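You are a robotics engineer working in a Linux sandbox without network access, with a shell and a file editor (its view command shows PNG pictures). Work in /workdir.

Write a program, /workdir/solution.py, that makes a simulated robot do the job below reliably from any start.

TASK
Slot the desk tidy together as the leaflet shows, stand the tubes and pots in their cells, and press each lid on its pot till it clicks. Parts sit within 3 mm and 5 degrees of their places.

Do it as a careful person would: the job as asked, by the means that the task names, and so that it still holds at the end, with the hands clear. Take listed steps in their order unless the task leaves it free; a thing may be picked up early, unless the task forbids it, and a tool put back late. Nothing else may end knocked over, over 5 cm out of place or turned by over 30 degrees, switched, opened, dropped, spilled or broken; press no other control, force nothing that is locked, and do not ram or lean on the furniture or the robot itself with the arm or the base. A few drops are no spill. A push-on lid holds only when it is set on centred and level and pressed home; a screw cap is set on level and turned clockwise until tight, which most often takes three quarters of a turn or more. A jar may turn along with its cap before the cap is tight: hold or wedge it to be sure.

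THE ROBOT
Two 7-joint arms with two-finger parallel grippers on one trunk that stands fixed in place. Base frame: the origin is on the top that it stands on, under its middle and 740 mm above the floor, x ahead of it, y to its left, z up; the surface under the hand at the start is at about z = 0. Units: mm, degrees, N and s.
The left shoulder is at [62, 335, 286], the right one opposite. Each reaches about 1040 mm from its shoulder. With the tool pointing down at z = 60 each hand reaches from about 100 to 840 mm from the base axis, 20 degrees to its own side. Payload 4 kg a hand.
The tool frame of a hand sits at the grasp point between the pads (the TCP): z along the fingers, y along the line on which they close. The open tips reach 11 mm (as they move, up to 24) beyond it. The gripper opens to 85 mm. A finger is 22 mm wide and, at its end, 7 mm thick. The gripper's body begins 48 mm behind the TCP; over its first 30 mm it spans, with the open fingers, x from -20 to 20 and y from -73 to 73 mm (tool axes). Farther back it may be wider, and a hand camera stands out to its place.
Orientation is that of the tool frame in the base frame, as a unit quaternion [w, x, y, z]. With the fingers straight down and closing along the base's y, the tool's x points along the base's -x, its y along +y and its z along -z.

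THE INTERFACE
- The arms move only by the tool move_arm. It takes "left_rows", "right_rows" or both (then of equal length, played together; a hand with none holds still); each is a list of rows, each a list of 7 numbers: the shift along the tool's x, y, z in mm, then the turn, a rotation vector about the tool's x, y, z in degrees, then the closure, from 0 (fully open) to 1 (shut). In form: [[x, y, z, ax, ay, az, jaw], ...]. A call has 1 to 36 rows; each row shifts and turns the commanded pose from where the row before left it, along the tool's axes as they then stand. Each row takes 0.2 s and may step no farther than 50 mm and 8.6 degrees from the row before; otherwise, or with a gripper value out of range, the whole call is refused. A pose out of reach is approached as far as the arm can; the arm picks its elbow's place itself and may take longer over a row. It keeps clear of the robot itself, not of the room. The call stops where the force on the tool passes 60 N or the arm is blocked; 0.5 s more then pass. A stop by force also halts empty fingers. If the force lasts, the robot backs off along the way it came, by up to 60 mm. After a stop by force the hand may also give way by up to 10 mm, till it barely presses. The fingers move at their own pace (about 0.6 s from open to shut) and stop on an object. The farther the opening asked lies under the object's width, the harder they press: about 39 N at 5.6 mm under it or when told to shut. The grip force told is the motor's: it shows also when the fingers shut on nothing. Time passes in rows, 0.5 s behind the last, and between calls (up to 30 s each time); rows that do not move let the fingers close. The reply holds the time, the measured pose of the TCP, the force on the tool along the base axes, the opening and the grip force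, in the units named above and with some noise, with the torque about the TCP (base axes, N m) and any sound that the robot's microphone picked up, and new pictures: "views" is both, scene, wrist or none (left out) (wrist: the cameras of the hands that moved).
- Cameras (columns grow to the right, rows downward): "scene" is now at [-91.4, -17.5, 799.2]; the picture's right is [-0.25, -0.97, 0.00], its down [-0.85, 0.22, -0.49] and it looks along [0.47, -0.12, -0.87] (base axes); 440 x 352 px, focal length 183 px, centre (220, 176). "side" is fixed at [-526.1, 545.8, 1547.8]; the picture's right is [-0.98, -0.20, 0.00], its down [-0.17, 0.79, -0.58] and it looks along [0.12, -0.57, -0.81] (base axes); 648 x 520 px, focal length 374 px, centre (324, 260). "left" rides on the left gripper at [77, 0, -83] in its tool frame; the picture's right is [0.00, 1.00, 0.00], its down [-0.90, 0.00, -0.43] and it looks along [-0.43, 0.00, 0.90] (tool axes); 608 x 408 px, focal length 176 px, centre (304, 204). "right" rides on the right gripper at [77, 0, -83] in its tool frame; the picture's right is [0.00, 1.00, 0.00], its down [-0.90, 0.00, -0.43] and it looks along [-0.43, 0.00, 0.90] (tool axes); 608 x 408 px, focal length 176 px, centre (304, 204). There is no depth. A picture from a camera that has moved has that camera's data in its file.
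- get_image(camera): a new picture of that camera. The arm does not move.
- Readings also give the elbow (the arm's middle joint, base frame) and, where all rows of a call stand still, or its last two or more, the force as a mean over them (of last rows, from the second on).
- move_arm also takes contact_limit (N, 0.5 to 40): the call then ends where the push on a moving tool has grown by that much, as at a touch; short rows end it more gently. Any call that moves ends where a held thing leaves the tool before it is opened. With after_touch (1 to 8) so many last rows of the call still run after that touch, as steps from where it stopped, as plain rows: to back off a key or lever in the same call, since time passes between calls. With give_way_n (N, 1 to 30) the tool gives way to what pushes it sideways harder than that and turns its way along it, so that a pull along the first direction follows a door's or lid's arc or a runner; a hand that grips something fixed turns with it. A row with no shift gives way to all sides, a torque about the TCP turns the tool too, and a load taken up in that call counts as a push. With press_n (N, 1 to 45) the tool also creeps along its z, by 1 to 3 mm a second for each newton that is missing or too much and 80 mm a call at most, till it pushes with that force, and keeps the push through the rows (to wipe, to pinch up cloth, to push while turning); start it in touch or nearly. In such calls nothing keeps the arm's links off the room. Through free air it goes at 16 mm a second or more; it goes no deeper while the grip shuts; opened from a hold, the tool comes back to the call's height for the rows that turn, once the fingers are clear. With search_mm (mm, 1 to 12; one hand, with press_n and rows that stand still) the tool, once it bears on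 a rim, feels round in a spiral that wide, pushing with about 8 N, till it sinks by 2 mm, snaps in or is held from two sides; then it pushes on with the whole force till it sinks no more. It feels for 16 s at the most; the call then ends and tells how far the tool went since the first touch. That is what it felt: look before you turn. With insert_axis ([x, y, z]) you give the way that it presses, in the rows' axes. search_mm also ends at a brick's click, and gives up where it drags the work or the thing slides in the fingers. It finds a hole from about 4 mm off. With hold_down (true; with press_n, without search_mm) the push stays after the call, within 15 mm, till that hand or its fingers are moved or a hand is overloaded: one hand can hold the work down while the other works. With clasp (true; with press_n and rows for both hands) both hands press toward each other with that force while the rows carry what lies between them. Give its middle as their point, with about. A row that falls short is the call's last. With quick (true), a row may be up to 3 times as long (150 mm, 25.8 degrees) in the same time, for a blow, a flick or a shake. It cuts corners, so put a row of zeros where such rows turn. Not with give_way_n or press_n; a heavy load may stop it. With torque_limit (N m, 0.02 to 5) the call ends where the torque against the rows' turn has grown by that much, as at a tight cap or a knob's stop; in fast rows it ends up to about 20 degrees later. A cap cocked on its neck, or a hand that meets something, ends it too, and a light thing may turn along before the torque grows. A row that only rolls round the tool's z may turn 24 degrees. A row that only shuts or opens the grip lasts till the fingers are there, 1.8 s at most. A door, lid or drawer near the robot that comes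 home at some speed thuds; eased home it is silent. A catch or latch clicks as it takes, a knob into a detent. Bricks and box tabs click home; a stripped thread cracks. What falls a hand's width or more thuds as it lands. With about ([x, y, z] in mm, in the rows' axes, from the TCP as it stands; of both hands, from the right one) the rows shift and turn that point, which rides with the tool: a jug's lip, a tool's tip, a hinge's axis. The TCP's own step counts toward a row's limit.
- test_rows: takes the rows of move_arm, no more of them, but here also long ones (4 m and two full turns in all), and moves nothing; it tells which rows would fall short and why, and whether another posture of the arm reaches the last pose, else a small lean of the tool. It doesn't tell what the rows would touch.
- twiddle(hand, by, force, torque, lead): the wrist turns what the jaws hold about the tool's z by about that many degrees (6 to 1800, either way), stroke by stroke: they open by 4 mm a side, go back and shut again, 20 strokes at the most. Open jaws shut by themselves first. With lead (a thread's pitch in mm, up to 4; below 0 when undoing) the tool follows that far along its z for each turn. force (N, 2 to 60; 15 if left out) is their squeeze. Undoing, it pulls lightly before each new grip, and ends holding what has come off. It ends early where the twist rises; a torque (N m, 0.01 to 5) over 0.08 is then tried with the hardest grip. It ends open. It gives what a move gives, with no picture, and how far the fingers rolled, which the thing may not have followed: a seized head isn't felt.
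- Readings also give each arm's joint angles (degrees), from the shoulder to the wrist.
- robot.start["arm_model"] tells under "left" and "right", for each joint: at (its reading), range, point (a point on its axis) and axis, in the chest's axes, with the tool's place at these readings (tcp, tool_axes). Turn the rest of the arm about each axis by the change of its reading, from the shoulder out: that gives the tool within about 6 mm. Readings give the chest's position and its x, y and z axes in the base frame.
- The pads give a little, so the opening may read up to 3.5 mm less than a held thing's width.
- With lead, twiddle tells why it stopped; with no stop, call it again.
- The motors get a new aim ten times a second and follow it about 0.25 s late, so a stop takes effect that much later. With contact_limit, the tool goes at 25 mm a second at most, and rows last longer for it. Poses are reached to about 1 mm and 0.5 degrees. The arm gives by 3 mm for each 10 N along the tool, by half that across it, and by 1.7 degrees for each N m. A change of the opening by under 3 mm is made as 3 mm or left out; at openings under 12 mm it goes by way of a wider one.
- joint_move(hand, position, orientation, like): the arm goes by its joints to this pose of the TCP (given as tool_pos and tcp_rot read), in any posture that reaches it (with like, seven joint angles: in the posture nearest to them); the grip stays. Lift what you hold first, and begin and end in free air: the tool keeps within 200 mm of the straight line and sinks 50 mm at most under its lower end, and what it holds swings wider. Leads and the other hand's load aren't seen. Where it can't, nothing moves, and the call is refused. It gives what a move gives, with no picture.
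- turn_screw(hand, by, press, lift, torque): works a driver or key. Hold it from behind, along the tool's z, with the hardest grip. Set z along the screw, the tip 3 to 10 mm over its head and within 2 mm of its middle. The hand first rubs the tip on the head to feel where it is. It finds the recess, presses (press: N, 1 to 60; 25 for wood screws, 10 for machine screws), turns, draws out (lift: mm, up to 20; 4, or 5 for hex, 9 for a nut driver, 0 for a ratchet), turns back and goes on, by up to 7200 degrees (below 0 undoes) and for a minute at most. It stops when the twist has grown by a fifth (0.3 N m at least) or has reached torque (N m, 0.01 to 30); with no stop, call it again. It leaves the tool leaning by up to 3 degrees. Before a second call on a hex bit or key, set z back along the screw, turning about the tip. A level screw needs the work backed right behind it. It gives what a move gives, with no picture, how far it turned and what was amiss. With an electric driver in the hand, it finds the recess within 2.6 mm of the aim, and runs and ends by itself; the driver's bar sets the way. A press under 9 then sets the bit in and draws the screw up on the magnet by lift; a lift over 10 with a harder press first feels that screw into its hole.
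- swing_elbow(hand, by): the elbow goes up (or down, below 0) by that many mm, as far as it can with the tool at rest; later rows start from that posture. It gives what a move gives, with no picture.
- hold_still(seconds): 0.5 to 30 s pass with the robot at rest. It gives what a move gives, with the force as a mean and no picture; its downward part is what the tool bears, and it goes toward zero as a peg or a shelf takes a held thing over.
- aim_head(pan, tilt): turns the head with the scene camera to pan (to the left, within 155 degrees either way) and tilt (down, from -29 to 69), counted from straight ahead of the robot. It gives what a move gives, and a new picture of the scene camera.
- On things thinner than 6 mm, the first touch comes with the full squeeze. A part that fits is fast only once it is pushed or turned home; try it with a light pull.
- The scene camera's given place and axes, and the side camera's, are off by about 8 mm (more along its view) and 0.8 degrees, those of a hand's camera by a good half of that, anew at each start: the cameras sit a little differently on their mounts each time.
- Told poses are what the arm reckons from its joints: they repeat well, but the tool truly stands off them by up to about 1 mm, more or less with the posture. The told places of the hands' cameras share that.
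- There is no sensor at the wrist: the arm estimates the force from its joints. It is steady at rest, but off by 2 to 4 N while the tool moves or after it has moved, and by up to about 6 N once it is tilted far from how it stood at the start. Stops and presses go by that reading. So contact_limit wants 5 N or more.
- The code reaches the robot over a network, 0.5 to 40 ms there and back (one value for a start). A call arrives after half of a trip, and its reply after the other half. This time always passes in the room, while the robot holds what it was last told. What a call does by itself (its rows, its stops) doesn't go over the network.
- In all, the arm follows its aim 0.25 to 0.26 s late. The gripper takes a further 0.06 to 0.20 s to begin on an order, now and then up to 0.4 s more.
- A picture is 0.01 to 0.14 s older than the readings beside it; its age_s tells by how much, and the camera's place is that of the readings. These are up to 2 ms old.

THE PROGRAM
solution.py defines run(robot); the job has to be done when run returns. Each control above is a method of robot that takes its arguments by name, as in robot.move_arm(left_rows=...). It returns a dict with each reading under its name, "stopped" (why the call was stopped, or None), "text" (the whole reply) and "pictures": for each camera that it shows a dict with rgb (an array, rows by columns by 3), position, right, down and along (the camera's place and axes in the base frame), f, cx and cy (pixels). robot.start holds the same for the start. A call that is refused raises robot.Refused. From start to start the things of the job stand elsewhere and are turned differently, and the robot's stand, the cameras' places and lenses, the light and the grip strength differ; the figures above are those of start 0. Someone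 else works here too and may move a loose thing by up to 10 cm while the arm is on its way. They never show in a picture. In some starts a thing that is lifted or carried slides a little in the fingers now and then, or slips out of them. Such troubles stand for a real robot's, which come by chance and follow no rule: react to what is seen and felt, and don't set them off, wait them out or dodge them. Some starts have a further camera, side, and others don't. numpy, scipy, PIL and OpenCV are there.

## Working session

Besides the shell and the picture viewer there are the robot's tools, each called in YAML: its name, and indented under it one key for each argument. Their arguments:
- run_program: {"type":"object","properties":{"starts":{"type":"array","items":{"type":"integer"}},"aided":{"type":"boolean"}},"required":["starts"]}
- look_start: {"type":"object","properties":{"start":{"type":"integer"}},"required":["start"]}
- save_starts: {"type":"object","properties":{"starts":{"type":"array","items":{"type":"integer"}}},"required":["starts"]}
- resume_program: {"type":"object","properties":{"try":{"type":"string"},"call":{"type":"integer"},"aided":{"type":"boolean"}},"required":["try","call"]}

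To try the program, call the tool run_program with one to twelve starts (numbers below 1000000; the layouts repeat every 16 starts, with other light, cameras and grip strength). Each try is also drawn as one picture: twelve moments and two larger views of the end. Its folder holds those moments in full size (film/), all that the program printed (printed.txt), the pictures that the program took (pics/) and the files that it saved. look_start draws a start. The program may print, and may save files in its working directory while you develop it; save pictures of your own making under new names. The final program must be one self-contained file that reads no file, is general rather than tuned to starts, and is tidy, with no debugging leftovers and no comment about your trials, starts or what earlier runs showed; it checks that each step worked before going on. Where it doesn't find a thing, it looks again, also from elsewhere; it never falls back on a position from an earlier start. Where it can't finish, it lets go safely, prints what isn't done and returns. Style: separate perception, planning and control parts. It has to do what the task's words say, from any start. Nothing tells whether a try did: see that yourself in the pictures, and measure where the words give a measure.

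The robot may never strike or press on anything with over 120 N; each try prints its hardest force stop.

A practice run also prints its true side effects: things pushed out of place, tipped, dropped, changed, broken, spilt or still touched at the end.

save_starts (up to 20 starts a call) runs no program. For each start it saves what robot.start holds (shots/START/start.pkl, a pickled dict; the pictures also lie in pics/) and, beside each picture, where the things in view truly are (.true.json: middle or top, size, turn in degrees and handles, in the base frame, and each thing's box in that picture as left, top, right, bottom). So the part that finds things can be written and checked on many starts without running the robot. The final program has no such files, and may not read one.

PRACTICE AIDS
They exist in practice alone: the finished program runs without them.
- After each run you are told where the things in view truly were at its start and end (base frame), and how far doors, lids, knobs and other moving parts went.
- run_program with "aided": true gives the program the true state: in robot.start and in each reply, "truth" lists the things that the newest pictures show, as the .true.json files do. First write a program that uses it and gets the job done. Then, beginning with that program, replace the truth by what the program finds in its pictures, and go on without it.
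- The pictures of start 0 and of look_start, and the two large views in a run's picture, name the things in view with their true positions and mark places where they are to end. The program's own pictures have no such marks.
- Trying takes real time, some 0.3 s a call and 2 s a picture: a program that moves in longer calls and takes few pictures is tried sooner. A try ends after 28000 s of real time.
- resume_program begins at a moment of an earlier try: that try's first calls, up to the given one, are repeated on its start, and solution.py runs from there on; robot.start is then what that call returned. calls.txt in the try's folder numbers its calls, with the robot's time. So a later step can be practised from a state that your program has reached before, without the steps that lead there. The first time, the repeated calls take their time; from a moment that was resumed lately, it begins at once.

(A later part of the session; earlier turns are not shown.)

resume_program:
  try: "runs/007_start0"
  call: 45
  aided: true

```text
start 0: the program ran to its end; ended at 183 s after 61 calls; force stops 0; side effects: tidy cross is still touched; picture: runs/009_start0/film.png
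truly, at the start (base frame, mm): grooved base middle [230.0, -117.0, 8.0], turned -6.0 degrees; sloping panel middle [355.0, 163.0, 43.0], turned -90.0 degrees; sloping panel middle [355.0, 129.0, 43.0], turned -90.0 degrees; sloping panel middle [355.0, 95.0, 43.0], turned -90.0 degrees; sloping panel middle [355.0, 61.0, 43.0], turned -90.0 degrees; low slotted panel middle [436.0, -100.0, 23.0], turned -90.0 degrees; medium slotted panel middle [470.0, -100.0, 30.0], turned -90.0 degrees; tall slotted panel middle [504.0, -100.0, 37.0], turned -90.0 degrees; blue pen tube middle [424.0, -285.0, 56.0], turned 99.0 degrees; teal pen tube middle [391.0, -382.0, 50.0], turned 6.0 degrees; purple pen tube middle [110.0, -248.0, 44.0], turned -104.0 degrees; red little pot middle [177.0, -351.0, 31.0], turned -178.0 degrees; orange little pot middle [299.0, -243.0, 31.0], turned -86.0 degrees; yellow little pot middle [489.0, -409.0, 31.0], turned 30.0 degrees; red pot lid middle [193.0, 123.0, 13.0], turned -98.0 degrees; orange pot lid middle [482.0, 180.0, 13.0], turned 17.0 degrees
truly, at the end (base frame, mm): grooved base middle [236.0, -113.0, 8.0], turned -5.0 degrees; sloping panel middle [355.0, 163.0, 43.0], turned -90.0 degrees; sloping panel middle [355.0, 129.0, 43.0], turned -90.0 degrees; sloping panel middle [355.0, 95.0, 43.0], turned -90.0 degrees; sloping panel middle [320.0, -122.0, 60.0], turned -6.0 degrees; low slotted panel middle [436.0, -100.0, 23.0], turned -90.0 degrees; medium slotted panel middle [470.0, -100.0, 30.0], turned -90.0 degrees; tall slotted panel middle [504.0, -100.0, 37.0], turned -90.0 degrees; blue pen tube middle [424.0, -285.0, 56.0], turned 99.0 degrees; teal pen tube middle [391.0, -382.0, 50.0], turned 6.0 degrees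; purple pen tube middle [110.0, -248.0, 44.0], turned -104.0 degrees; red little pot middle [177.0, -351.0, 31.0], turned -178.0 degrees; orange little pot middle [299.0, -243.0, 31.0], turned -86.0 degrees; yellow little pot middle [489.0, -409.0, 31.0], turned 30.0 degrees; red pot lid middle [193.0, 123.0, 13.0], turned -98.0 degrees; orange pot lid middle [482.0, 180.0, 13.0], turned 17.0 degrees
 232.65 -120.55    0.19] -7.11 0.76
TRY 0 -1.5 0 0 -1
130.4 corner stopped in row 4 (left hand): the force on the tool changed by as much as was asked; the commanded pose now lies on the row's line, as far along as the tool got left [ 315.1 -131.4   78.4] hd 82.7 off [0. 0. 0.] [0. 0. 0.] F [0.7, 0.9, 2.2] T [-0.09, 0.11, 0.02] op 4.0 35.1 ["stopped in row 4 (left hand): the force on the tool changed by as much as was asked; the commanded pose now lies on the row's line, as far along as the tool got"]
   end [-1.07  3.15 18.63] stopped in row 4 (left hand): the force on the tool changed by as much as was asked; the commanded pose now lies on the row's line, as far along as the tool got 2.5
130.4  left [ 315.1 -131.4   78.4] hd 82.7 off [0. 0. 0.] [0. 0. 0.] F [0.7, 0.9, 2.2] T [-0.09, 0.11, 0.02] op 4.0 35.1 ["stopped in row 4 (left hand): the force on the tool changed by as much as was asked; the commanded pose now lies on the row's line, as far along as the tool got"]
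[([315.0, -130.0, 55.0], -7.0, 3)]
base [ 232.46 -119.31    0.03] -6.83 0.86
TRY 1 0 1.5 0 1
   end [0.16 0.79 6.68] None 19.80000000000001
151.9  left [ 316.3 -128.2   66.4] hd 83.7 off [0. 0. 0.] [0. 0. 0.] F [-4.3, 0.7, 8.6] T [-0.13, 0.41, -0.03] op 4.0 35.3 ['the left tool went since the first touch: [-0.1, 0.6, -0.2]']
[([316.0, -128.0, 44.0], -7.0, 1)]
base [ 236.44 -116.77   -0.06] -6.54 0.73
TRY 1 2 -1.5 0 1
   end [-2.38  4.06  6.47] stopped in row 3 (left hand): it sank and bears again, or is held from two sides; the commanded pose is now the measured one 17.80000000000001
171.9  left [ 318.7 -123.    66.1] hd 83.7 off [0. 0. 0.] [0. 0. 0.] F [1.5, 0.2, -1.1] T [-0.06, 0.33, 0.13] op 4.0 34.7 ['the left tool went since the first touch: [-3.6, 5.4, -8.1]', 'stopped in row 3 (left hand): it sank and bears again, or is held from two sides; the commanded pose is now the measured one']
[([318.0, -123.0, 44.0], -6.0, 1)]
base [ 234.24 -114.17    0.11] -6.19 0.74
TRY 1 -2.5 0 0.7 1
   end [1.39 2.41 6.39] stopped in row 3 (left hand): it sank and bears again, or is held from two sides; the commanded pose is now the measured one 7.100000000000023
181.3  left [ 319.9 -121.    66.2] hd 84.3 off [0. 0. 0.] [0. 0. 0.] F [1.2, 0.2, -0.5] T [0.04, 0.28, 0.02] op 4.0 35.2 ['the left tool went since the first touch: [3.8, 2.6, -8.3]', 'stopped in row 3 (left hand): it sank and bears again, or is held from two sides; the commanded pose is now the measured one']
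[([320.0, -121.0, 44.0], -6.0, 1)]
```

```bash
cd /workdir; cut -c1-150 runs/009_start0/printed.txt | grep -E "^(TRY|   end|base|\[)"; grep -E " corner" runs/009_start0/printed.txt | sed 's/stopped in row.*tool got left/STOP/' | cut -c1-170
```

```text
base [ 230.42 -116.82   -0.24] -5.68 0.85
TRY 0 0 0 0 1
   end [0.75 1.34 7.04] None 5.5
[([315.0, -124.0, 44.0], -6.0, 0)]
base [ 230.82 -115.92   -0.11] -5.29 0.84
TRY 0 0 1.5 0 -1
   end [-0.11 -0.58  7.01] stopped in row 15 (left hand): the force on the tool changed by as much as was asked; the commanded pose now lies on the ro
[([314.0, -124.0, 44.0], -5.0, 0)]
base [ 230.64 -116.43   -0.1 ] -5.51 0.75
TRY 0 0 -1 0 1
   end [0.04 0.41 7.4 ] stopped in row 15 (left hand): the force on the tool changed by as much as was asked; the commanded pose now lies on the row's
[([315.0, -124.0, 44.0], -5.0, 0)]
base [ 230.81 -117.12    0.16] -5.7 0.79
TRY 0 0.8 0 0 -1
   end [ 1.18 -2.18  6.94] stopped in row 15 (left hand): the force on the tool changed by as much as was asked; the commanded pose now lies on the ro
[([315.0, -128.0, 44.0], -6.0, 0)]
base [ 231.56 -119.01   -0.11] -6.5 0.79
TRY 0 -0.8 0 1 1
   end [-0.03  2.    7.21] stopped in row 15 (left hand): the force on the tool changed by as much as was asked; the commanded pose now lies on the ro
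[([315.0, -127.0, 44.0], -6.0, 0)]
base [ 231.53 -118.8     0.17] -6.36 0.81
TRY 0 0 1 -1 -1
   end [ 1.29 -1.81  6.83] None 5.5
[([316.0, -130.0, 44.0], -7.0, 0)]
base [ 232.54 -119.51   -0.16] -6.92 0.7
TRY 0 1.5 0 0 1
   end [ 2.31 -3.19 20.12] stopped in row 4 (left hand): the force on the tool changed by as much as was asked; the commanded pose now lies on the row
[([318.0, -130.0, 56.0], -7.0, 4)]
base [ 232.65 -120.55    0.19] -7.11 0.76
TRY 0 -1.5 0 0 -1
   end [-1.07  3.15 18.63] stopped in row 4 (left hand): the force on the tool changed by as much as was asked; the commanded pose now lies on the row
[([315.0, -130.0, 55.0], -7.0, 3)]
base [ 232.46 -119.31    0.03] -6.83 0.86
TRY 1 0 1.5 0 1
   end [0.16 0.79 6.68] None 19.80000000000001
[([316.0, -128.0, 44.0], -7.0, 1)]
base [ 236.44 -116.77   -0.06] -6.54 0.73
TRY 1 2 -1.5 0 1
   end [-2.38  4.06  6.47] stopped in row 3 (left hand): it sank and bears again, or is held from two sides; the commanded pose is now the measured on
[([318.0, -123.0, 44.0], -6.0, 1)]
base [ 234.24 -114.17    0.11] -6.19 0.74
TRY 1 -2.5 0 0.7 1
   end [1.39 2.41 6.39] stopped in row 3 (left hand): it sank and bears again, or is held from two sides; the commanded pose is now the measured one 7
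[([320.0, -121.0, 44.0], -6.0, 1)]
74.4 corner None left [ 314.1 -124.8   74.4] hd 84.3 off [ 0.33  0.   -0.04] [-0.05 -0.03 -0.  ] F [0.2, -0.1, 1.5] T [0.1, 0.08, 0.08] op 4.0 35.0 
82.4 corner None left [ 314.3 -122.9   73.3] hd 84.7 off [0.01 0.2  0.54] [-0.08  0.15  0.05] F [1.7, 0.3, -1.1] T [0.07, 0.23, 0.1] op 4.0 35.1 
91.0 corner None left [ 314.1 -124.3   73.6] hd 84.5 off [-0.26  0.17  0.24] [0.03 0.16 0.  ] F [2.3, 0.7, -0.1] T [-0.05, 0.41, 0.1] op 4.0 35.0 
98.8 corner None left [ 314.7 -126.2   73.9] hd 84.2 off [-0.05  0.29  0.32] [ 0.1  -0.06  0.04] F [0.1, 0.5, 0.3] T [0.04, 0.12, 0.03] op 4.0 35.3 
108.0 corner None left [ 315.3 -127.9   73.5] hd 84.5 off [0.06 0.04 0.47] [-0.06  0.12 -0.01] F [0.5, 0.5, 0.7] T [0.08, 0.14, 0.09] op 4.0 34.9 
115.8 corner None left [ 316.  -127.4   74. ] hd 82.9 off [-0.44  0.13  0.37] [-0.14  0.29 -0.25] F [1.5, 0.1, 1.8] T [0.04, 0.22, -0.02] op 4.0 35.4 
126.5 corner STOP [ 318.1 -128.7   79.5] hd 83.3 off [0. 0. 0.] [0. 0. 0.] F [-0.4, 2.0, 1.6] T [-0.08, 0.01, 0.1] op 4.0 36.0 ["stopped in row 4 (left hand): the force o
130.4 corner STOP [ 315.1 -131.4   78.4] hd 82.7 off [0. 0. 0.] [0. 0. 0.] F [0.7, 0.9, 2.2] T [-0.09, 0.11, 0.02] op 4.0 35.1 ["stopped in row 4 (left hand): the force o
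```

```bash
cd /workdir; cat > dev/t.py <<'EOF'
from dv import *
import json
ims=[]
for n in range(16):
    st=pickle.load(open(f'shots/{n}/start.pkl','rb'))
    print(n,np.round(st['left_tool_pos']),np.round(st['right_tool_pos']),st['left_tcp_rot'],st['right_tcp_rot'],list(st['pictures']),[round(p['f']) for p in st['pictures'].values()],st['chest position'])
    for s in('left','right'):
        ims.append(cv2.resize(st['pictures'][s]['rgb'][::-1,::-1],None,fx=.6,fy=.6,interpolation=cv2.INTER_AREA))
save('pics/m.png',ims[:16],4)
save('pics/m2.png',ims[16:],4)
EOF
python3 dev/t.py
```

```text
0 [541.  49. 332.] [ 477. -459.  330.] [0.0, 0.0, 1.0, 0.0] [0.0, 0.0, 1.0, 0.0] ['scene', 'right', 'left', 'side'] [183, 176, 176, 374] [-0.1, -0.0, 285.8]
1 [434. 152. 299.] [ 493. -229.  277.] [0.0, 0.001, 1.0, 0.0] [0.001, 0.001, 1.0, 0.0] ['scene', 'right', 'left', 'side'] [209, 176, 176, 365] [-0.1, -0.0, 285.7]
2 [424. 179. 299.] [ 477. -263.  331.] [0.0, 0.0, 1.0, 0.0] [0.001, 0.003, 1.0, 0.002] ['scene', 'right', 'left', 'side'] [165, 176, 176, 371] [-0.0, 0.2, 285.8]
3 [436. 148. 346.] [ 460. -290.  300.] [0.0, 0.001, 1.0, -0.001] [0.001, 0.0, 1.0, 0.0] ['scene', 'right', 'left', 'side'] [219, 176, 176, 526] [0.2, 0.0, 285.9]
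4 [445. 115. 312.] [ 479. -258.  340.] [0.0, 0.001, 1.0, 0.0] [0.001, 0.001, 1.0, 0.0] ['scene', 'right', 'left', 'side'] [177, 176, 176, 562] [0.1, 0.0, 285.6]
5 [436. 146. 325.] [ 486. -243.  296.] [0.0, 0.0, 1.0, 0.0] [0.001, 0.001, 1.0, 0.0] ['scene', 'right', 'left', 'side'] [195, 176, 176, 396] [-0.0, -0.2, 285.7]
6 [412. 205. 285.] [ 429. -166.  276.] [0.0, 0.0, 1.0, 0.0] [0.001, 0.001, 1.0, -0.001] ['scene', 'right', 'left', 'side'] [201, 176, 176, 372] [-0.0, 0.1, 285.8]
7 [423. 182. 273.] [ 501. -213.  291.] [-0.001, 0.0, 1.0, 0.0] [0.002, 0.001, 1.0, 0.001] ['scene', 'right', 'left', 'side'] [187, 176, 176, 694] [-0.0, 0.0, 286.0]
8 [396. 231. 290.] [ 430. -164.  284.] [-0.001, 0.0, 1.0, 0.001] [0.0, 0.0, 1.0, 0.0] ['scene', 'right', 'left', 'side'] [199, 176, 176, 417] [-0.1, -0.1, 285.8]
9 [456.  56. 249.] [ 466. -280.  281.] [0.0, 0.0, 1.0, 0.0] [0.001, 0.001, 1.0, 0.0] ['scene', 'right', 'left', 'side'] [175, 176, 176, 520] [0.1, -0.0, 285.9]
10 [437. 143. 323.] [ 463. -285.  330.] [0.0, 0.0, 1.0, 0.0] [0.0, 0.001, 1.0, 0.0] ['scene', 'right', 'left', 'side'] [187, 176, 176, 503] [0.0, -0.0, 285.7]
11 [443. 123. 259.] [ 461. -288.  254.] [0.0, 0.001, 1.0, 0.0] [0.001, 0.001, 1.0, 0.0] ['scene', 'right', 'left', 'side'] [202, 176, 176, 436] [-0.1, 0.1, 285.8]
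12 [537.  84. 335.] [ 461. -289.  239.] [0.001, -0.001, 1.0, -0.001] [0.0, 0.0, 1.0, 0.0] ['scene', 'right', 'left', 'side'] [169, 176, 176, 595] [-0.1, -0.1, 285.7]
13 [408. 212. 282.] [ 437. -142.  308.] [0.0, -0.002, 1.0, -0.001] [0.0, 0.001, 1.0, 0.001] ['scene', 'right', 'left', 'side'] [192, 176, 176, 509] [-0.0, 0.0, 285.6]
14 [368.  77. 330.] [ 417. -349.  328.] [0.0, 0.001, 1.0, 0.0] [0.001, 0.001, 1.0, 0.0] ['scene', 'right', 'left', 'side'] [175, 176, 176, 380] [0.1, 0.0, 285.9]
15 [535.  95. 265.] [ 480. -255.  261.] [0.0, -0.001, 1.0, 0.0] [0.0, 0.0, 1.0, 0.0] ['scene', 'right', 'left', 'side'] [222, 176, 176, 427] [-0.0, 0.2, 285.8]
```

View /workdir/pics/m.png

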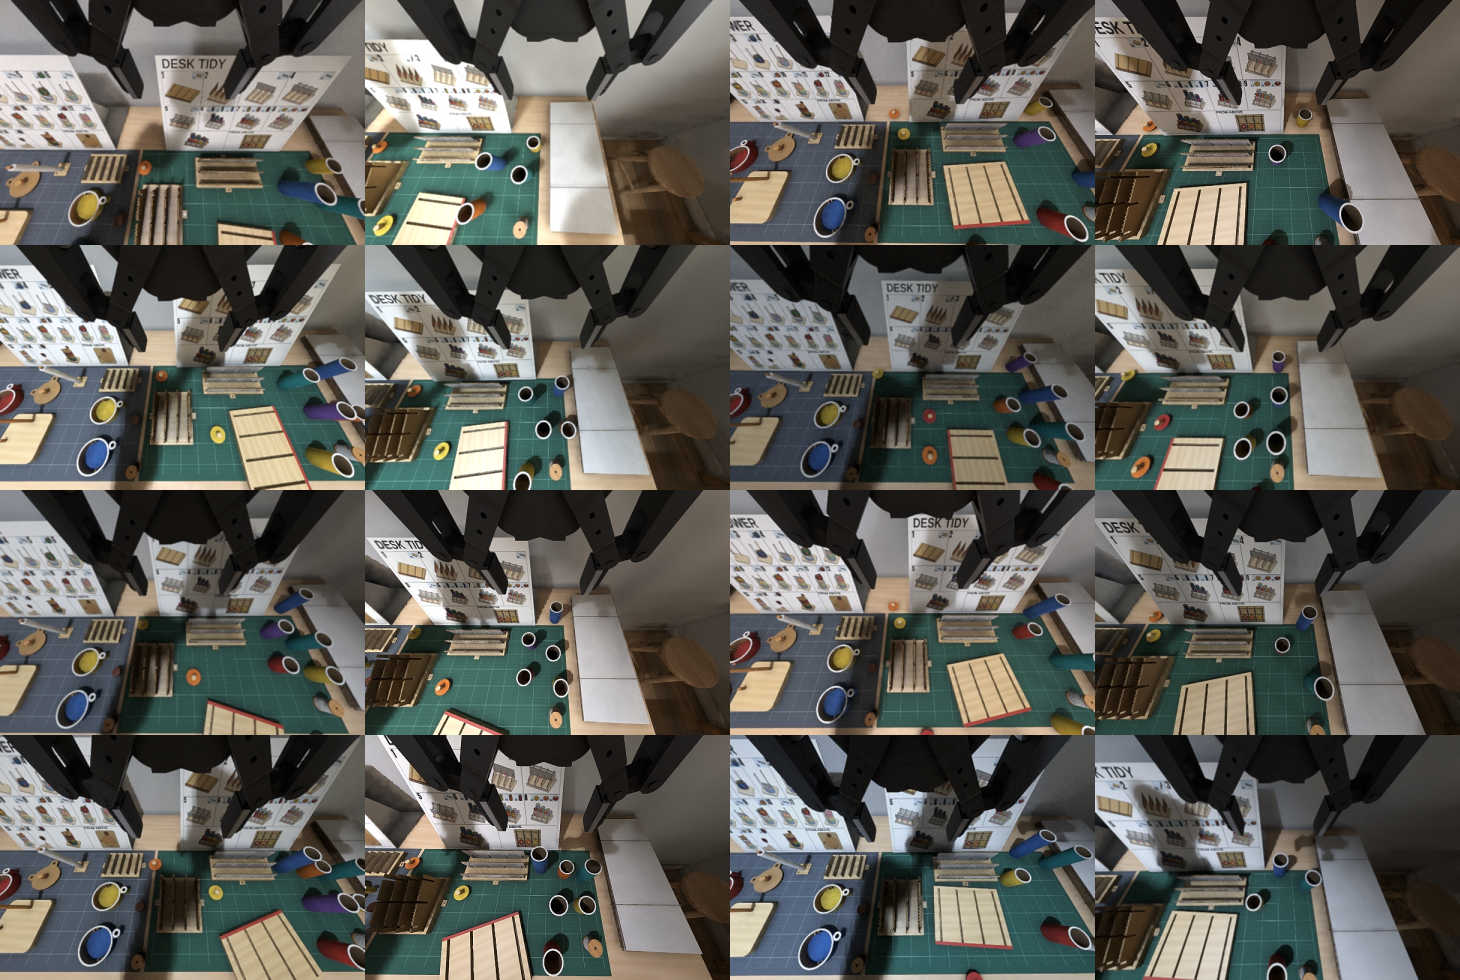

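```bash
cd /workdir; cat > dev/e8.py <<'EOF'
def run(robot):
    L,R=Arm(robot,'left'),Arm(robot,'right')
    t=_tm.time()
    R.swing_to(pointing_down([330,-480,340],200))
    L.swing_to(pointing_down([450,-20,330],0)); L.look()
    L.travel(pointing_down([250,60,380],90)); L.look()
    L.travel(pointing_down([400,150,380],180)); L.look()
    L.travel(pointing_down([330,480,380],160))
    R.travel(pointing_down([400,-270,380],180)); R.look()
    R.travel(pointing_down([220,-170,380],270)); R.look()
    print(round(R.reply['time']),round(t%1000),round(_tm.time()%1000))
EOF
dev/build.sh dev/rec.py dev/e8.py
```

```text
556 solution.py
```

run_program:
  starts: [16,17,18,19,20,21,22,23]
  aided: true

```text
start 16: the program ran to its end; ended at 25 s after 12 calls; force stops 0; side effects: none; picture: runs/010_start16/film.png
truly, at the start (base frame, mm): grooved base middle [230.0, -117.0, 8.0], turned -6.0 degrees; sloping panel middle [355.0, 163.0, 43.0], turned -90.0 degrees; sloping panel middle [355.0, 129.0, 43.0], turned -90.0 degrees; sloping panel middle [355.0, 95.0, 43.0], turned -90.0 degrees; sloping panel middle [355.0, 61.0, 43.0], turned -90.0 degrees; low slotted panel middle [436.0, -100.0, 23.0], turned -90.0 degrees; medium slotted panel middle [470.0, -100.0, 30.0], turned -90.0 degrees; tall slotted panel middle [504.0, -100.0, 37.0], turned -90.0 degrees; blue pen tube middle [424.0, -285.0, 56.0], turned 99.0 degrees; teal pen tube middle [391.0, -382.0, 50.0], turned 6.0 degrees; purple pen tube middle [110.0, -248.0, 44.0], turned -104.0 degrees; red little pot middle [177.0, -351.0, 31.0], turned -178.0 degrees; orange little pot middle [299.0, -243.0, 31.0], turned -86.0 degrees; yellow little pot middle [489.0, -409.0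, 31.0], turned 30.0 degrees; red pot lid middle [193.0, 123.0, 13.0], turned -98.0 degrees; orange pot lid middle [482.0, 180.0, 13.0], turned 17.0 degrees
truly, at the end (base frame, mm): grooved base middle [230.0, -117.0, 8.0], turned -6.0 degrees; sloping panel middle [355.0, 163.0, 43.0], turned -90.0 degrees; sloping panel middle [355.0, 129.0, 43.0], turned -90.0 degrees; sloping panel middle [355.0, 95.0, 43.0], turned -90.0 degrees; sloping panel middle [355.0, 61.0, 43.0], turned -90.0 degrees; low slotted panel middle [436.0, -100.0, 23.0], turned -90.0 degrees; medium slotted panel middle [470.0, -100.0, 30.0], turned -90.0 degrees; tall slotted panel middle [504.0, -100.0, 37.0], turned -90.0 degrees; blue pen tube middle [424.0, -285.0, 56.0], turned 99.0 degrees; teal pen tube middle [391.0, -382.0, 50.0], turned 6.0 degrees; purple pen tube middle [110.0, -248.0, 44.0], turned -104.0 degrees; red little pot middle [177.0, -351.0, 31.0], turned -178.0 degrees; orange little pot middle [299.0, -243.0, 31.0], turned -86.0 degrees; yellow little pot middle [489.0, -409.0, 31.0], turned 30.0 degrees; red pot lid middle [193.0, 123.0, 13.0], turned -98.0 degrees; orange pot lid middle [482.0, 180.0, 13.0], turned 17.0 degrees
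25 76 98

start 17: the program ran to its end; ended at 26 s after 12 calls; force stops 0; side effects: none; picture: runs/010_start17/film.png
truly, at the start (base frame, mm): grooved base middle [311.0, -45.0, 8.0], turned -86.0 degrees; sloping panel middle [355.0, 213.0, 43.0], turned -90.0 degrees; sloping panel middle [355.0, 179.0, 43.0], turned -90.0 degrees; sloping panel middle [355.0, 145.0, 43.0], turned -90.0 degrees; sloping panel middle [355.0, 111.0, 43.0], turned -90.0 degrees; low slotted panel middle [436.0, -50.0, 23.0], turned -90.0 degrees; medium slotted panel middle [470.0, -50.0, 30.0], turned -90.0 degrees; tall slotted panel middle [504.0, -50.0, 37.0], turned -90.0 degrees; blue pen tube middle [343.0, -364.0, 56.0], turned -23.0 degrees; teal pen tube middle [159.0, -227.0, 50.0], turned -55.0 degrees; purple pen tube middle [463.0, -228.0, 44.0], turned -122.0 degrees; red little pot middle [250.0, -208.0, 31.0], turned -99.0 degrees; orange little pot middle [178.0, 7.0, 31.0], turned -134.0 degrees; yellow little pot middle [592.0, -321.0, 31.0], turned -123.0 degrees; red pot lid middle [135.0, -91.0, 13.0], turned 119.0 degrees; orange pot lid middle [576.0, 233.0, 13.0], turned 123.0 degrees
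truly, at the end (base frame, mm): grooved base middle [311.0, -45.0, 8.0], turned -86.0 degrees; sloping panel middle [355.0, 213.0, 43.0], turned -90.0 degrees; sloping panel middle [355.0, 179.0, 43.0], turned -90.0 degrees; sloping panel middle [355.0, 145.0, 43.0], turned -90.0 degrees; sloping panel middle [355.0, 111.0, 43.0], turned -90.0 degrees; low slotted panel middle [436.0, -50.0, 23.0], turned -90.0 degrees; medium slotted panel middle [470.0, -50.0, 30.0], turned -90.0 degrees; tall slotted panel middle [504.0, -50.0, 37.0], turned -90.0 degrees; blue pen tube middle [343.0, -364.0, 56.0], turned -23.0 degrees; teal pen tube middle [159.0, -227.0, 50.0], turned -55.0 degrees; purple pen tube middle [463.0, -228.0, 44.0], turned -122.0 degrees; red little pot middle [250.0, -208.0, 31.0], turned -99.0 degrees; orange little pot middle [178.0, 7.0, 31.0], turned -134.0 degrees; yellow little pot middle [592.0, -321.0, 31.0], turned -123.0 degrees; red pot lid middle [135.0, -91.0, 13.0], turned 119.0 degrees; orange pot lid middle [576.0, 233.0, 13.0], turned 123.0 degrees
26 76 100

start 18: the program ran to its end; ended at 26 s after 12 calls; force stops 0; side effects: none; picture: runs/010_start18/film.png
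truly, at the start (base frame, mm): grooved base middle [276.0, -60.0, 8.0], turned 6.0 degrees; sloping panel middle [355.0, 263.0, 43.0], turned -90.0 degrees; sloping panel middle [355.0, 229.0, 43.0], turned -90.0 degrees; sloping panel middle [355.0, 195.0, 43.0], turned -90.0 degrees; sloping panel middle [355.0, 161.0, 43.0], turned -90.0 degrees; low slotted panel middle [436.0, 0.0, 23.0], turned -90.0 degrees; medium slotted panel middle [470.0, 0.0, 30.0], turned -90.0 degrees; tall slotted panel middle [504.0, 0.0, 37.0], turned -90.0 degrees; blue pen tube middle [491.0, -310.0, 56.0], turned -43.0 degrees; teal pen tube middle [460.0, -199.0, 50.0], turned -17.0 degrees; purple pen tube middle [365.0, -253.0, 44.0], turned 57.0 degrees; red little pot middle [122.0, -17.0, 31.0], turned 92.0 degrees; orange little pot middle [361.0, -326.0, 31.0], turned 89.0 degrees; yellow little pot middle [247.0, -200.0, 31.0], turned -170.0 degrees; red pot lid middle [86.0, 116.0, 13.0], turned 68.0 degrees; orange pot lid middle [495.0, 259.0, 13.0], turned 102.0 degrees
truly, at the end (base frame, mm): grooved base middle [276.0, -60.0, 8.0], turned 6.0 degrees; sloping panel middle [355.0, 263.0, 43.0], turned -90.0 degrees; sloping panel middle [355.0, 229.0, 43.0], turned -90.0 degrees; sloping panel middle [355.0, 195.0, 43.0], turned -90.0 degrees; sloping panel middle [355.0, 161.0, 43.0], turned -90.0 degrees; low slotted panel middle [436.0, 0.0, 23.0], turned -90.0 degrees; medium slotted panel middle [470.0, 0.0, 30.0], turned -90.0 degrees; tall slotted panel middle [504.0, 0.0, 37.0], turned -90.0 degrees; blue pen tube middle [491.0, -310.0, 56.0], turned -43.0 degrees; teal pen tube middle [460.0, -199.0, 50.0], turned -17.0 degrees; purple pen tube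 middle [365.0, -253.0, 44.0], turned 57.0 degrees; red little pot middle [122.0, -17.0, 31.0], turned 92.0 degrees; orange little pot middle [361.0, -326.0, 31.0], turned 89.0 degrees; yellow little pot middle [247.0, -200.0, 31.0], turned -170.0 degrees; red pot lid middle [86.0, 116.0, 13.0], turned 68.0 degrees; orange pot lid middle [495.0, 259.0, 13.0], turned 102.0 degrees
26 94 116

start 19: the program ran to its end; ended at 23 s after 12 calls; force stops 0; side effects: none; picture: runs/010_start19/film.png
truly, at the start (base frame, mm): grooved base middle [228.0, -47.0, 8.0], turned 180.0 degrees; sloping panel middle [355.0, 263.0, 43.0], turned -90.0 degrees; sloping panel middle [355.0, 229.0, 43.0], turned -90.0 degrees; sloping panel middle [355.0, 195.0, 43.0], turned -90.0 degrees; sloping panel middle [355.0, 161.0, 43.0], turned -90.0 degrees; low slotted panel middle [436.0, 0.0, 23.0], turned -90.0 degrees; medium slotted panel middle [470.0, 0.0, 30.0], turned -90.0 degrees; tall slotted panel middle [504.0, 0.0, 37.0], turned -90.0 degrees; blue pen tube middle [437.0, -290.0, 56.0], turned 34.0 degrees; teal pen tube middle [333.0, -283.0, 50.0], turned 27.0 degrees; purple pen tube middle [567.0, -289.0, 44.0], turned 119.0 degrees; red little pot middle [197.0, -230.0, 31.0], turned 51.0 degrees; orange little pot middle [405.0, -182.0, 31.0], turned 105.0 degrees; yellow little pot middle [314.0, -198.0, 31.0], turned -47.0 degrees; red pot lid middle [370.0, 84.0, 13.0], turned -100.0 degrees; orange pot lid middle [261.0, 91.0, 13.0], turned 109.0 degrees
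truly, at the end (base frame, mm): grooved base middle [228.0, -47.0, 8.0], turned 180.0 degrees; sloping panel middle [355.0, 263.0, 43.0], turned -90.0 degrees; sloping panel middle [355.0, 229.0, 43.0], turned -90.0 degrees; sloping panel middle [355.0, 195.0, 43.0], turned -90.0 degrees; sloping panel middle [355.0, 161.0, 43.0], turned -90.0 degrees; low slotted panel middle [436.0, 0.0, 23.0], turned -90.0 degrees; medium slotted panel middle [470.0, 0.0, 30.0], turned -90.0 degrees; tall slotted panel middle [504.0, 0.0, 37.0], turned -90.0 degrees; blue pen tube middle [437.0, -290.0, 56.0], turned 34.0 degrees; teal pen tube middle [333.0, -283.0, 50.0], turned 27.0 degrees; purple pen tube middle [567.0, -289.0, 44.0], turned 119.0 degrees; red little pot middle [197.0, -230.0, 31.0], turned 51.0 degrees; orange little pot middle [405.0, -182.0, 31.0], turned 105.0 degrees; yellow little pot middle [314.0, -198.0, 31.0], turned -47.0 degrees; red pot lid middle [370.0, 84.0, 13.0], turned -100.0 degrees; orange pot lid middle [261.0, 91.0, 13.0], turned 109.0 degrees
23 93 114

start 20: the program ran to its end; ended at 23 s after 12 calls; force stops 0; side effects: none; picture: runs/010_start20/film.png
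truly, at the start (base frame, mm): grooved base middle [170.0, -32.0, 8.0], turned 75.0 degrees; sloping panel middle [355.0, 263.0, 43.0], turned -90.0 degrees; sloping panel middle [355.0, 229.0, 43.0], turned -90.0 degrees; sloping panel middle [355.0, 195.0, 43.0], turned -90.0 degrees; sloping panel middle [355.0, 161.0, 43.0], turned -90.0 degrees; low slotted panel middle [436.0, 0.0, 23.0], turned -90.0 degrees; medium slotted panel middle [470.0, 0.0, 30.0], turned -90.0 degrees; tall slotted panel middle [504.0, 0.0, 37.0], turned -90.0 degrees; blue pen tube middle [572.0, -292.0, 56.0], turned 44.0 degrees; teal pen tube middle [426.0, -278.0, 50.0], turned -140.0 degrees; purple pen tube middle [469.0, -201.0, 44.0], turned 31.0 degrees; red little pot middle [362.0, -192.0, 31.0], turned -88.0 degrees; orange little pot middle [166.0, -218.0, 31.0], turned -76.0 degrees; yellow little pot middle [336.0, -301.0, 31.0], turned 115.0 degrees; red pot lid middle [159.0, 185.0, 13.0], turned -42.0 degrees; orange pot lid middle [328.0, 83.0, 13.0], turned -105.0 degrees
truly, at the end (base frame, mm): grooved base middle [170.0, -32.0, 8.0], turned 75.0 degrees; sloping panel middle [355.0, 263.0, 43.0], turned -90.0 degrees; sloping panel middle [355.0, 229.0, 43.0], turned -90.0 degrees; sloping panel middle [355.0, 195.0, 43.0], turned -90.0 degrees; sloping panel middle [355.0, 161.0, 43.0], turned -90.0 degrees; low slotted panel middle [436.0, 0.0, 23.0], turned -90.0 degrees; medium slotted panel middle [470.0, 0.0, 30.0], turned -90.0 degrees; tall slotted panel middle [504.0, 0.0, 37.0], turned -90.0 degrees; blue pen tube middle [572.0, -292.0, 56.0], turned 44.0 degrees; teal pen tube middle [426.0, -278.0, 50.0], turned -140.0 degrees; purple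 pen tube middle [469.0, -201.0, 44.0], turned 31.0 degrees; red little pot middle [362.0, -192.0, 31.0], turned -88.0 degrees; orange little pot middle [166.0, -218.0, 31.0], turned -76.0 degrees; yellow little pot middle [336.0, -301.0, 31.0], turned 115.0 degrees; red pot lid middle [159.0, 185.0, 13.0], turned -42.0 degrees; orange pot lid middle [328.0, 83.0, 13.0], turned -105.0 degrees
23 93 115

start 21: the program ran to its end; ended at 25 s after 12 calls; force stops 0; side effects: none; picture: runs/010_start21/film.png
truly, at the start (base frame, mm): grooved base middle [294.0, -76.0, 8.0], turned -80.0 degrees; sloping panel middle [355.0, 213.0, 43.0], turned -90.0 degrees; sloping panel middle [355.0, 179.0, 43.0], turned -90.0 degrees; sloping panel middle [355.0, 145.0, 43.0], turned -90.0 degrees; sloping panel middle [355.0, 111.0, 43.0], turned -90.0 degrees; low slotted panel middle [436.0, -50.0, 23.0], turned -90.0 degrees; medium slotted panel middle [470.0, -50.0, 30.0], turned -90.0 degrees; tall slotted panel middle [504.0, -50.0, 37.0], turned -90.0 degrees; blue pen tube middle [541.0, -334.0, 56.0], turned -15.0 degrees; teal pen tube middle [359.0, -345.0, 50.0], turned -7.0 degrees; purple pen tube middle [72.0, -109.0, 44.0], turned -91.0 degrees; red little pot middle [458.0, -256.0, 31.0], turned 55.0 degrees; orange little pot middle [143.0, -115.0, 31.0], turned -1.0 degrees; yellow little pot middle [201.0, -262.0, 31.0], turned 2.0 degrees; red pot lid middle [172.0, 111.0, 13.0], turned 89.0 degrees; orange pot lid middle [573.0, 229.0, 13.0], turned -156.0 degrees
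truly, at the end (base frame, mm): grooved base middle [294.0, -76.0, 8.0], turned -80.0 degrees; sloping panel middle [355.0, 213.0, 43.0], turned -90.0 degrees; sloping panel middle [355.0, 179.0, 43.0], turned -90.0 degrees; sloping panel middle [355.0, 145.0, 43.0], turned -90.0 degrees; sloping panel middle [355.0, 111.0, 43.0], turned -90.0 degrees; low slotted panel middle [436.0, -50.0, 23.0], turned -90.0 degrees; medium slotted panel middle [470.0, -50.0, 30.0], turned -90.0 degrees; tall slotted panel middle [504.0, -50.0, 37.0], turned -90.0 degrees; blue pen tube middle [541.0, -334.0, 56.0], turned -15.0 degrees; teal pen tube middle [359.0, -345.0, 50.0], turned -7.0 degrees; purple pen tube middle [72.0, -109.0, 44.0], turned -91.0 degrees; red little pot middle [458.0, -256.0, 31.0], turned 55.0 degrees; orange little pot middle [143.0, -115.0, 31.0], turned -1.0 degrees; yellow little pot middle [201.0, -262.0, 31.0], turned 2.0 degrees; red pot lid middle [172.0, 111.0, 13.0], turned 89.0 degrees; orange pot lid middle [573.0, 229.0, 13.0], turned -156.0 degrees
25 76 100

start 22: the program ran to its end; ended at 24 s after 12 calls; force stops 0; side effects: none; picture: runs/010_start22/film.png
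truly, at the start (base frame, mm): grooved base middle [231.0, -17.0, 8.0], turned 109.0 degrees; sloping panel middle [355.0, 263.0, 43.0], turned -90.0 degrees; sloping panel middle [355.0, 229.0, 43.0], turned -90.0 degrees; sloping panel middle [355.0, 195.0, 43.0], turned -90.0 degrees; sloping panel middle [355.0, 161.0, 43.0], turned -90.0 degrees; low slotted panel middle [436.0, 0.0, 23.0], turned -90.0 degrees; medium slotted panel middle [470.0, 0.0, 30.0], turned -90.0 degrees; tall slotted panel middle [504.0, 0.0, 37.0], turned -90.0 degrees; blue pen tube middle [472.0, -148.0, 56.0], turned 179.0 degrees; teal pen tube middle [443.0, -288.0, 50.0], turned 177.0 degrees; purple pen tube middle [351.0, -197.0, 44.0], turned 154.0 degrees; red little pot middle [242.0, -184.0, 31.0], turned -29.0 degrees; orange little pot middle [455.0, -227.0, 31.0], turned 91.0 degrees; yellow little pot middle [352.0, -272.0, 31.0], turned -130.0 degrees; red pot lid middle [32.0, 148.0, 13.0], turned 63.0 degrees; orange pot lid middle [482.0, 302.0, 13.0], turned -156.0 degrees
truly, at the end (base frame, mm): grooved base middle [231.0, -17.0, 8.0], turned 109.0 degrees; sloping panel middle [355.0, 263.0, 43.0], turned -90.0 degrees; sloping panel middle [355.0, 229.0, 43.0], turned -90.0 degrees; sloping panel middle [355.0, 195.0, 43.0], turned -90.0 degrees; sloping panel middle [355.0, 161.0, 43.0], turned -90.0 degrees; low slotted panel middle [436.0, 0.0, 23.0], turned -90.0 degrees; medium slotted panel middle [470.0, 0.0, 30.0], turned -90.0 degrees; tall slotted panel middle [504.0, 0.0, 37.0], turned -90.0 degrees; blue pen tube middle [472.0, -148.0, 56.0], turned 179.0 degrees; teal pen tube middle [443.0, -288.0, 50.0], turned 177.0 degrees; purple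 pen tube middle [351.0, -197.0, 44.0], turned 154.0 degrees; red little pot middle [242.0, -184.0, 31.0], turned -29.0 degrees; orange little pot middle [455.0, -227.0, 31.0], turned 91.0 degrees; yellow little pot middle [352.0, -272.0, 31.0], turned -130.0 degrees; red pot lid middle [32.0, 148.0, 13.0], turned 63.0 degrees; orange pot lid middle [482.0, 302.0, 13.0], turned -156.0 degrees
24 93 114

start 23: the program ran to its end; ended at 25 s after 12 calls; force stops 0; side effects: none; picture: runs/010_start23/film.png
truly, at the start (base frame, mm): grooved base middle [329.0, 15.0, 8.0], turned -93.0 degrees; sloping panel middle [355.0, 263.0, 43.0], turned -90.0 degrees; sloping panel middle [355.0, 229.0, 43.0], turned -90.0 degrees; sloping panel middle [355.0, 195.0, 43.0], turned -90.0 degrees; sloping panel middle [355.0, 161.0, 43.0], turned -90.0 degrees; low slotted panel middle [436.0, 0.0, 23.0], turned -90.0 degrees; medium slotted panel middle [470.0, 0.0, 30.0], turned -90.0 degrees; tall slotted panel middle [504.0, 0.0, 37.0], turned -90.0 degrees; blue pen tube middle [536.0, -222.0, 56.0], turned -73.0 degrees; teal pen tube middle [487.0, -310.0, 50.0], turned 115.0 degrees; purple pen tube middle [89.0, -126.0, 44.0], turned -121.0 degrees; red little pot middle [280.0, -210.0, 31.0], turned 108.0 degrees; orange little pot middle [114.0, -45.0, 31.0], turned -32.0 degrees; yellow little pot middle [430.0, -146.0, 31.0], turned 52.0 degrees; red pot lid middle [181.0, 31.0, 13.0], turned 123.0 degrees; orange pot lid middle [149.0, 143.0, 13.0], turned 175.0 degrees
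truly, at the end (base frame, mm): grooved base middle [329.0, 15.0, 8.0], turned -93.0 degrees; sloping panel middle [355.0, 263.0, 43.0], turned -90.0 degrees; sloping panel middle [355.0, 229.0, 43.0], turned -90.0 degrees; sloping panel middle [355.0, 195.0, 43.0], turned -90.0 degrees; sloping panel middle [355.0, 161.0, 43.0], turned -90.0 degrees; low slotted panel middle [436.0, 0.0, 23.0], turned -90.0 degrees; medium slotted panel middle [470.0, 0.0, 30.0], turned -90.0 degrees; tall slotted panel middle [504.0, 0.0, 37.0], turned -90.0 degrees; blue pen tube middle [536.0, -222.0, 56.0], turned -73.0 degrees; teal pen tube middle [487.0, -310.0, 50.0], turned 115.0 degrees; purple pen tube middle [89.0, -126.0, 44.0], turned -121.0 degrees; red little pot middle [280.0, -210.0, 31.0], turned 108.0 degrees; orange little pot middle [114.0, -45.0, 31.0], turned -32.0 degrees; yellow little pot middle [430.0, -146.0, 31.0], turned 52.0 degrees; red pot lid middle [181.0, 31.0, 13.0], turned 123.0 degrees; orange pot lid middle [149.0, 143.0, 13.0], turned 175.0 degrees
25 76 99
```

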